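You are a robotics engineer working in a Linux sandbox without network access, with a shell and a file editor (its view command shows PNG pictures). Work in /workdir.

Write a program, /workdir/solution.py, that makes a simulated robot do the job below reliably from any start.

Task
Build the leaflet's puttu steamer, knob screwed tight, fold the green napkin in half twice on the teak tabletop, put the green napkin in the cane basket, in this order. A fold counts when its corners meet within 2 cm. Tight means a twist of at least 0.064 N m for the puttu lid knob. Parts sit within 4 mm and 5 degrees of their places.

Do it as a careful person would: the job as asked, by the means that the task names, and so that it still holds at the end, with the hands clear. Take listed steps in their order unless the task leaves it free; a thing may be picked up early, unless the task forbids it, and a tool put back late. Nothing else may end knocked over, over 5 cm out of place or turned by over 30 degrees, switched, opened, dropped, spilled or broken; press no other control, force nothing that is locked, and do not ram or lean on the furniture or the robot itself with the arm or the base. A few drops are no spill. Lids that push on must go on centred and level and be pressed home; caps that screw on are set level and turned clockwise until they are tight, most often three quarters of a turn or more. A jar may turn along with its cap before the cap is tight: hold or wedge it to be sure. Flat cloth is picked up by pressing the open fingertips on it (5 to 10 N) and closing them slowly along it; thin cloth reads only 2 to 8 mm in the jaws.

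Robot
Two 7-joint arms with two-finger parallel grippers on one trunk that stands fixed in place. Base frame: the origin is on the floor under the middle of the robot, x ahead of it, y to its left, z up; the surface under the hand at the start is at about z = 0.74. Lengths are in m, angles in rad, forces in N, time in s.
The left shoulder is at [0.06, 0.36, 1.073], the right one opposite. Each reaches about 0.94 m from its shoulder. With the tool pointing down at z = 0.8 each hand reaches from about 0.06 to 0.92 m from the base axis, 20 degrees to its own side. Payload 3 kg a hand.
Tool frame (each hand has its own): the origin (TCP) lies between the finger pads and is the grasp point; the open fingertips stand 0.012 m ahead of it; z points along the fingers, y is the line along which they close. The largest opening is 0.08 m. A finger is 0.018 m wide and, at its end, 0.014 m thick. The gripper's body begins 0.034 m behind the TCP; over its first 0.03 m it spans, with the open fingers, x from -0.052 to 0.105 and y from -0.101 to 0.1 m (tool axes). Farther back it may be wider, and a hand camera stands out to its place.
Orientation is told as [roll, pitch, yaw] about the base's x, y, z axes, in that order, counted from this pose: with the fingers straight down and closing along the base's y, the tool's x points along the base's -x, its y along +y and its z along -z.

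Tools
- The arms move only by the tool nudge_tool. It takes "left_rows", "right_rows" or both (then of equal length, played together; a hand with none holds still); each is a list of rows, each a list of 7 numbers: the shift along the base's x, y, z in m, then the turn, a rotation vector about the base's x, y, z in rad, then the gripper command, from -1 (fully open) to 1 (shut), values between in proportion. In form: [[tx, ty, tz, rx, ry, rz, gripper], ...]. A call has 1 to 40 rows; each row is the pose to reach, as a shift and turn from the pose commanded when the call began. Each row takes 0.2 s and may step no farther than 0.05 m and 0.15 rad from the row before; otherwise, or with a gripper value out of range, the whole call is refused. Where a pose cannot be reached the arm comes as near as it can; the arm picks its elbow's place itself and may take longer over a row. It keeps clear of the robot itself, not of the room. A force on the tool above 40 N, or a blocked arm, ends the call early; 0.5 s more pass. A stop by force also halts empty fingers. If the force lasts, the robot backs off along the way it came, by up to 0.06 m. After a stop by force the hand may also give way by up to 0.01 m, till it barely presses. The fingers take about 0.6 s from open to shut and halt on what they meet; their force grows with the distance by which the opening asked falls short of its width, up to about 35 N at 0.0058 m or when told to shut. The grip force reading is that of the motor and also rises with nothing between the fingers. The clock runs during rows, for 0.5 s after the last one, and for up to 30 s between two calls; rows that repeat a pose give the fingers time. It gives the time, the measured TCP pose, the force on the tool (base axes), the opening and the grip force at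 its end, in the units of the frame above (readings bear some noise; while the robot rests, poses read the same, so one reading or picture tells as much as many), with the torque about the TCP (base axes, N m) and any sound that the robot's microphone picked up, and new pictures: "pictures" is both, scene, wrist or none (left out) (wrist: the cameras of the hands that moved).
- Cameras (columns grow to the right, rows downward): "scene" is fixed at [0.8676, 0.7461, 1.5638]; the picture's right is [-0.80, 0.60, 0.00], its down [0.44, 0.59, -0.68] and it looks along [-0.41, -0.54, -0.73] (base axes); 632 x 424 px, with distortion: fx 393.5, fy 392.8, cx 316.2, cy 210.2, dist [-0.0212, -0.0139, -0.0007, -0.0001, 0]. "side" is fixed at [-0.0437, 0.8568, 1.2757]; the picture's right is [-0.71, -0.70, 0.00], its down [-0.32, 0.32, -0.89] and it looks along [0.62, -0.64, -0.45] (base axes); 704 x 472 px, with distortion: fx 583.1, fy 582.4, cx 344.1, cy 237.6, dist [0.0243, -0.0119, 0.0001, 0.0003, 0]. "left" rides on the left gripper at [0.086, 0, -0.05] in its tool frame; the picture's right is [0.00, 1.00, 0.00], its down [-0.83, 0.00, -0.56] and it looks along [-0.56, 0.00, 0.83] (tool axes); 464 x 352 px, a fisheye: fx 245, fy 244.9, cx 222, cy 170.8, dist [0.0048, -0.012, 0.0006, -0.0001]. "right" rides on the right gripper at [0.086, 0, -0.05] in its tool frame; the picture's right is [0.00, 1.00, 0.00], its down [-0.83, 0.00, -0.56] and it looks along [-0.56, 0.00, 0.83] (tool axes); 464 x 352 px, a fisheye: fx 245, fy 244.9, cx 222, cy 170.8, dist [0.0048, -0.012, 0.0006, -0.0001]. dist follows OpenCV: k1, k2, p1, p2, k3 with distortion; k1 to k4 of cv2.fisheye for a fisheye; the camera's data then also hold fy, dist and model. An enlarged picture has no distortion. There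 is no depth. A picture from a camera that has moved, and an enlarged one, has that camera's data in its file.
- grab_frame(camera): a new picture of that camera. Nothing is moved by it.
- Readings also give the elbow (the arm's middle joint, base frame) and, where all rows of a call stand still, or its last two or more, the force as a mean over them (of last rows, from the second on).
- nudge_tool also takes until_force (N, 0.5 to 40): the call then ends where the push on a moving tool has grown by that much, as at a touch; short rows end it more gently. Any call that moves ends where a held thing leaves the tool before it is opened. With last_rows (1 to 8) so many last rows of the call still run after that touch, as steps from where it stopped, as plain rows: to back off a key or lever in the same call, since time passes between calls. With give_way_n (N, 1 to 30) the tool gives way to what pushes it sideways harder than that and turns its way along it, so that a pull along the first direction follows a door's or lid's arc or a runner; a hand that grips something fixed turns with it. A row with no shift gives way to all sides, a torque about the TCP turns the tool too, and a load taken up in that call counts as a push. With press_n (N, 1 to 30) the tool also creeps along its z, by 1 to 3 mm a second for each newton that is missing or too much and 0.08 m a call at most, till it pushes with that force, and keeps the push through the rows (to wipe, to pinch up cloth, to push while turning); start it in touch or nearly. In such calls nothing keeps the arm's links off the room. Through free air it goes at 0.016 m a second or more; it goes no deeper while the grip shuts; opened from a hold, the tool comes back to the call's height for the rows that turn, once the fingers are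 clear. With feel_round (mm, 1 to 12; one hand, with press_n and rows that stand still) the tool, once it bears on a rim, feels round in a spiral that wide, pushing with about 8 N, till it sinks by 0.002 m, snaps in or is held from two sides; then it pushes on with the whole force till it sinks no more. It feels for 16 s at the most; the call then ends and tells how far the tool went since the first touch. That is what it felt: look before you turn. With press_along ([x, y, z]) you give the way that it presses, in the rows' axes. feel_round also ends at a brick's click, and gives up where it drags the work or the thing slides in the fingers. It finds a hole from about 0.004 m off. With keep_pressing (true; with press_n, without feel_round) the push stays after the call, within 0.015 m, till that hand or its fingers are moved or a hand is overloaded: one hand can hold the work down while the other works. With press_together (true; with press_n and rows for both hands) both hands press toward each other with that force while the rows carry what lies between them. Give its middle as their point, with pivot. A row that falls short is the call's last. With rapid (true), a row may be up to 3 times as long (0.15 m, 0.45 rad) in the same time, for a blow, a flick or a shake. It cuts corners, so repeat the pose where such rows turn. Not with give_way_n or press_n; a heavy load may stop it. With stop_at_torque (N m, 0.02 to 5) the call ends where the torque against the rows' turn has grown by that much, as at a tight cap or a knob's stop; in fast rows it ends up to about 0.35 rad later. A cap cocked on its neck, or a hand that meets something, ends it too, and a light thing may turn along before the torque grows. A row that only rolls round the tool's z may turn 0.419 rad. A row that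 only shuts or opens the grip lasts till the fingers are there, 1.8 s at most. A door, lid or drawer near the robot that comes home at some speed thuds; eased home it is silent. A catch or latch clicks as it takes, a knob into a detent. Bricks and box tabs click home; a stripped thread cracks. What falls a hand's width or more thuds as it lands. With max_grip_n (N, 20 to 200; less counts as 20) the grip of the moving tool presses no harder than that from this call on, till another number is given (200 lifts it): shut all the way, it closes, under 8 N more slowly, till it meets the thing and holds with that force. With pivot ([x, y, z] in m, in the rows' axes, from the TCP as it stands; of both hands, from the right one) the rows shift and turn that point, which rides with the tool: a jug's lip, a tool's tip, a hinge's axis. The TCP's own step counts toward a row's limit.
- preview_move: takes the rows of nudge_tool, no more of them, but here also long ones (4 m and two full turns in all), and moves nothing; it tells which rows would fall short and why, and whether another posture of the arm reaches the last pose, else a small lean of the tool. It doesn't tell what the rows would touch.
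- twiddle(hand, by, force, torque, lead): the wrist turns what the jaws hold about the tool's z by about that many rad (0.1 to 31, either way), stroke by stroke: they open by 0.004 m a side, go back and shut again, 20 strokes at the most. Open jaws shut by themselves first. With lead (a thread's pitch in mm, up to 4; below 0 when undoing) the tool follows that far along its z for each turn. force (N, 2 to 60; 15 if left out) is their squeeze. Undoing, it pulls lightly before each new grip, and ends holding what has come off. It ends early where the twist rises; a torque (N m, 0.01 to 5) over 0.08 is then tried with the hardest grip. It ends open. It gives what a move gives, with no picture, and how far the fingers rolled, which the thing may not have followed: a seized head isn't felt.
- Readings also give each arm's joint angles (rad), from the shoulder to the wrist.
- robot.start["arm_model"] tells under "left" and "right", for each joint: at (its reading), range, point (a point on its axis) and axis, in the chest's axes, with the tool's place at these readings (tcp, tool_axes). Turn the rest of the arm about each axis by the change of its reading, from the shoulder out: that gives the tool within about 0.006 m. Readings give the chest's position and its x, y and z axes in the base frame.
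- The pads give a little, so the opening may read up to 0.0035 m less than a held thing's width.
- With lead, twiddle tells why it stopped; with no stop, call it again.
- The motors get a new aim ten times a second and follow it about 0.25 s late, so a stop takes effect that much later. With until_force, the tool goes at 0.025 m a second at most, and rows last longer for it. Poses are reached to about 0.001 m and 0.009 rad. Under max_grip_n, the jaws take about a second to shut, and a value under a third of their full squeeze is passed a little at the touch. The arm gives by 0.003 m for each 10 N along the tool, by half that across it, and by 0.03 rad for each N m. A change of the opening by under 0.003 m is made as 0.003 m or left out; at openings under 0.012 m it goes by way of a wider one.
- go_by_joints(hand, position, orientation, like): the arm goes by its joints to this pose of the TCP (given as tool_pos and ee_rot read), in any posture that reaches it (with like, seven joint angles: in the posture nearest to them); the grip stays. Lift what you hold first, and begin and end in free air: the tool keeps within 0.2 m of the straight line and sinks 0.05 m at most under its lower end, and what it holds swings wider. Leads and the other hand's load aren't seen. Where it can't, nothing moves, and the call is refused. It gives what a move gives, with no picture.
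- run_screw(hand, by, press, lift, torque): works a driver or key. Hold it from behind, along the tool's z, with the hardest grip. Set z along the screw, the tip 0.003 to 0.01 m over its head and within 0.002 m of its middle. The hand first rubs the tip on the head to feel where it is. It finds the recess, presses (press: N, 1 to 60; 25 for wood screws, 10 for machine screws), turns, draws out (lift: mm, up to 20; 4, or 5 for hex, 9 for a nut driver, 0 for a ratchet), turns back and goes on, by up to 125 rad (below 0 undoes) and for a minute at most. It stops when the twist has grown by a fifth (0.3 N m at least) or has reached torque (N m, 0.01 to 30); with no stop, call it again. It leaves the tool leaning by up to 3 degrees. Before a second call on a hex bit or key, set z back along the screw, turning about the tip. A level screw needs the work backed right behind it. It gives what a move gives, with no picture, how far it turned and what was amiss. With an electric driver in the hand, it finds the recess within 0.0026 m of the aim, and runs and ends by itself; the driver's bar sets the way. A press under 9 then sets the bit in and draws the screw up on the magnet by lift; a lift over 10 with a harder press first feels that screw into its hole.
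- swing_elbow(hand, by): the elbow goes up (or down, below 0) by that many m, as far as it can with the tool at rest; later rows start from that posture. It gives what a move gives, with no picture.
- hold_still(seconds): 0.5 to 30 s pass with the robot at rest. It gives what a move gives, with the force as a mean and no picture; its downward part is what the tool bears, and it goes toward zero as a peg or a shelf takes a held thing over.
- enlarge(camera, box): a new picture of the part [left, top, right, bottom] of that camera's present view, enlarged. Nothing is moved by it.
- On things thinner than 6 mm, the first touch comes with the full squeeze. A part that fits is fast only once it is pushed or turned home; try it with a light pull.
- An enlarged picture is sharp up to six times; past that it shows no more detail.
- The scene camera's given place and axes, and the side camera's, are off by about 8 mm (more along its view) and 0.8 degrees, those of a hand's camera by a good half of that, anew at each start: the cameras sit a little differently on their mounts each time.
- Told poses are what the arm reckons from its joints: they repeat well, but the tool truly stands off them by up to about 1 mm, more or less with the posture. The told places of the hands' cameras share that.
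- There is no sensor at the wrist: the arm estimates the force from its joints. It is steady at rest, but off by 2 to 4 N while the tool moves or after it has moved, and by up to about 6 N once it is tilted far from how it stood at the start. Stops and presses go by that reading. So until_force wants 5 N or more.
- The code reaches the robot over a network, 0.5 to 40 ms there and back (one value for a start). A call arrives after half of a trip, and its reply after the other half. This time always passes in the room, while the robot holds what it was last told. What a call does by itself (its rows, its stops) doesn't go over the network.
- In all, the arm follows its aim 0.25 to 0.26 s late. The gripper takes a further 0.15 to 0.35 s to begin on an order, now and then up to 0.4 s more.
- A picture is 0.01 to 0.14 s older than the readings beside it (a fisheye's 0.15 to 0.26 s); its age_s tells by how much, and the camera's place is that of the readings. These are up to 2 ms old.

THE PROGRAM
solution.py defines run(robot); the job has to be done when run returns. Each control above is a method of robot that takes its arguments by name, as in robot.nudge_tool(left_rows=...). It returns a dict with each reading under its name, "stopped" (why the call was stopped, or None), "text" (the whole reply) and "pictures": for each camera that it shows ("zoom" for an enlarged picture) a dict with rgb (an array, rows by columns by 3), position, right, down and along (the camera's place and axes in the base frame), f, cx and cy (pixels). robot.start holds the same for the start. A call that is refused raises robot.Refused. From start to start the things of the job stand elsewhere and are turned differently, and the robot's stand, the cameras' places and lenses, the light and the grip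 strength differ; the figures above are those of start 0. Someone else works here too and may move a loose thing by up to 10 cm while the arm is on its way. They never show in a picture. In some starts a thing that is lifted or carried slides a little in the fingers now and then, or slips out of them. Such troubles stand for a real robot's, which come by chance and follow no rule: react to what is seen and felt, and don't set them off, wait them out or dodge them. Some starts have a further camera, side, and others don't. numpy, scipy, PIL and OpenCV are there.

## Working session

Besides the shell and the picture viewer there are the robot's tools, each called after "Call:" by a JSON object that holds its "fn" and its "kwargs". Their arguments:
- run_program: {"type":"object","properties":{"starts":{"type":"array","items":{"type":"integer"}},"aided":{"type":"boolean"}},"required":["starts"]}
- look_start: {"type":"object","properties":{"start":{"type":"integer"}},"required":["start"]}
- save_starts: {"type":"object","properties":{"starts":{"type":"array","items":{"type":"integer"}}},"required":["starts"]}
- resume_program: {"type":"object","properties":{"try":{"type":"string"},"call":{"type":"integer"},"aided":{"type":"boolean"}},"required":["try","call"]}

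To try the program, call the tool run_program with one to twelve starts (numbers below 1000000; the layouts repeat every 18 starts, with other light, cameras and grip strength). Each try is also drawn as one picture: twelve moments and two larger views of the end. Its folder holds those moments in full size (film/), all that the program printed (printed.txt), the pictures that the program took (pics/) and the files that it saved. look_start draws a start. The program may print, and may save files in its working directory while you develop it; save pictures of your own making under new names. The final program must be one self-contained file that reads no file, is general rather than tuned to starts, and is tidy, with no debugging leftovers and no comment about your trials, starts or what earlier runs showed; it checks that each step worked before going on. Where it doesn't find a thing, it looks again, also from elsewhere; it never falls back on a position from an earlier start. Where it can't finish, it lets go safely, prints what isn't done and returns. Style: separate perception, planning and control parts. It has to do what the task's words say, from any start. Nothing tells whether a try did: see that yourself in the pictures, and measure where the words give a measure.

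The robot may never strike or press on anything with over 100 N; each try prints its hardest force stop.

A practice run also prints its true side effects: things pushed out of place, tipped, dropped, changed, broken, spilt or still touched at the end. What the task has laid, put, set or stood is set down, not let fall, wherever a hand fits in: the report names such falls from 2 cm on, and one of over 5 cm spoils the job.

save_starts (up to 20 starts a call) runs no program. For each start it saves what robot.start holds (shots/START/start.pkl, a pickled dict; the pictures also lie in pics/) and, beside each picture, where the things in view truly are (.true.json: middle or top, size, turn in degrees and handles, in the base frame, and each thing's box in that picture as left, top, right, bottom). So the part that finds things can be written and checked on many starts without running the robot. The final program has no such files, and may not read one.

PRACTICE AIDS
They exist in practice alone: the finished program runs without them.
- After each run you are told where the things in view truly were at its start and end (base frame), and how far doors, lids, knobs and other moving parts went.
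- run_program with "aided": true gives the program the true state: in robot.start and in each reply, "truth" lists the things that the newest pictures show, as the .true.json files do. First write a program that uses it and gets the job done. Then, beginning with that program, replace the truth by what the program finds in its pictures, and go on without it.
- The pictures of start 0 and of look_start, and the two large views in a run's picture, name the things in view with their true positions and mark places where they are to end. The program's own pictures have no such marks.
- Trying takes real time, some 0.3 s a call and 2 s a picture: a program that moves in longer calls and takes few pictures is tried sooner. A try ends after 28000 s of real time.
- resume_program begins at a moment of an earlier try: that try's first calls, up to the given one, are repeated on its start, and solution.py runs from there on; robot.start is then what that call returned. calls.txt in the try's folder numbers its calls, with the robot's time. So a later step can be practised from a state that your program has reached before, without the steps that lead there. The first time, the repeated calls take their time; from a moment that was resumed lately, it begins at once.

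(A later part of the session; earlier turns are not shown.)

View /workdir/runs/074_start311/film.png

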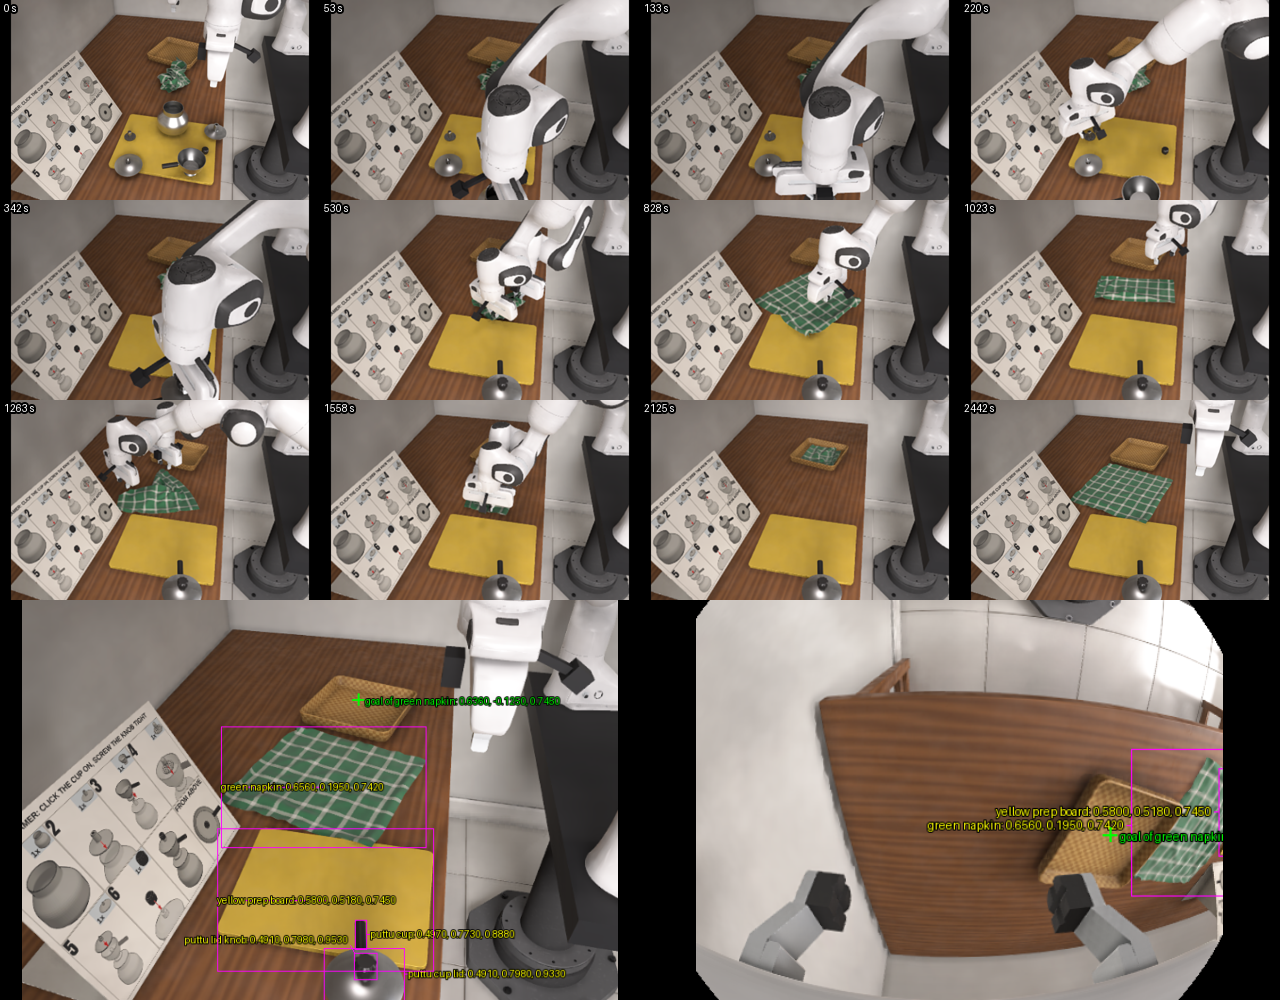

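View /workdir/runs/074_start310/film.png

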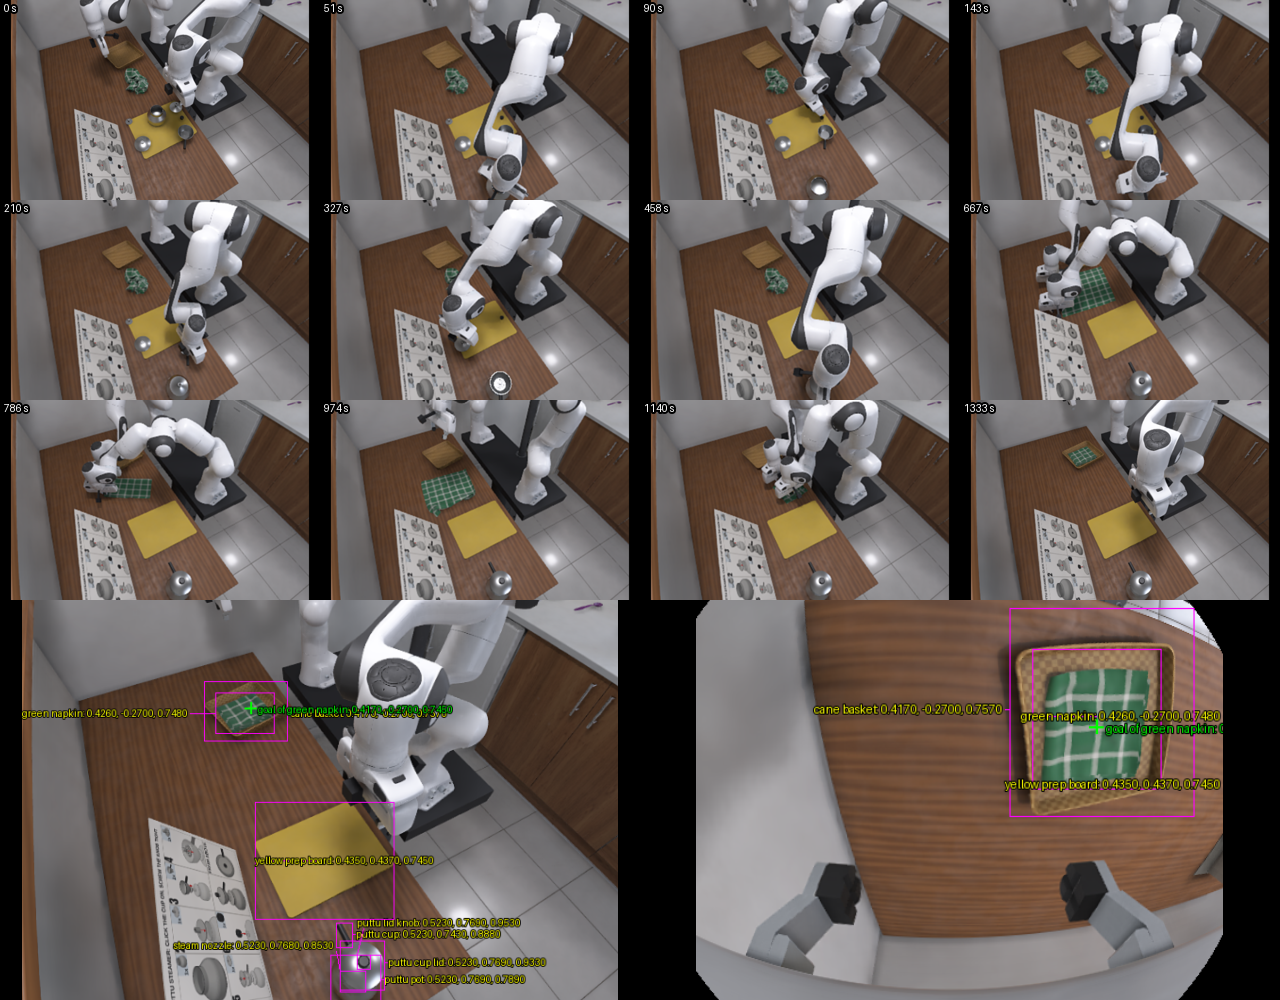

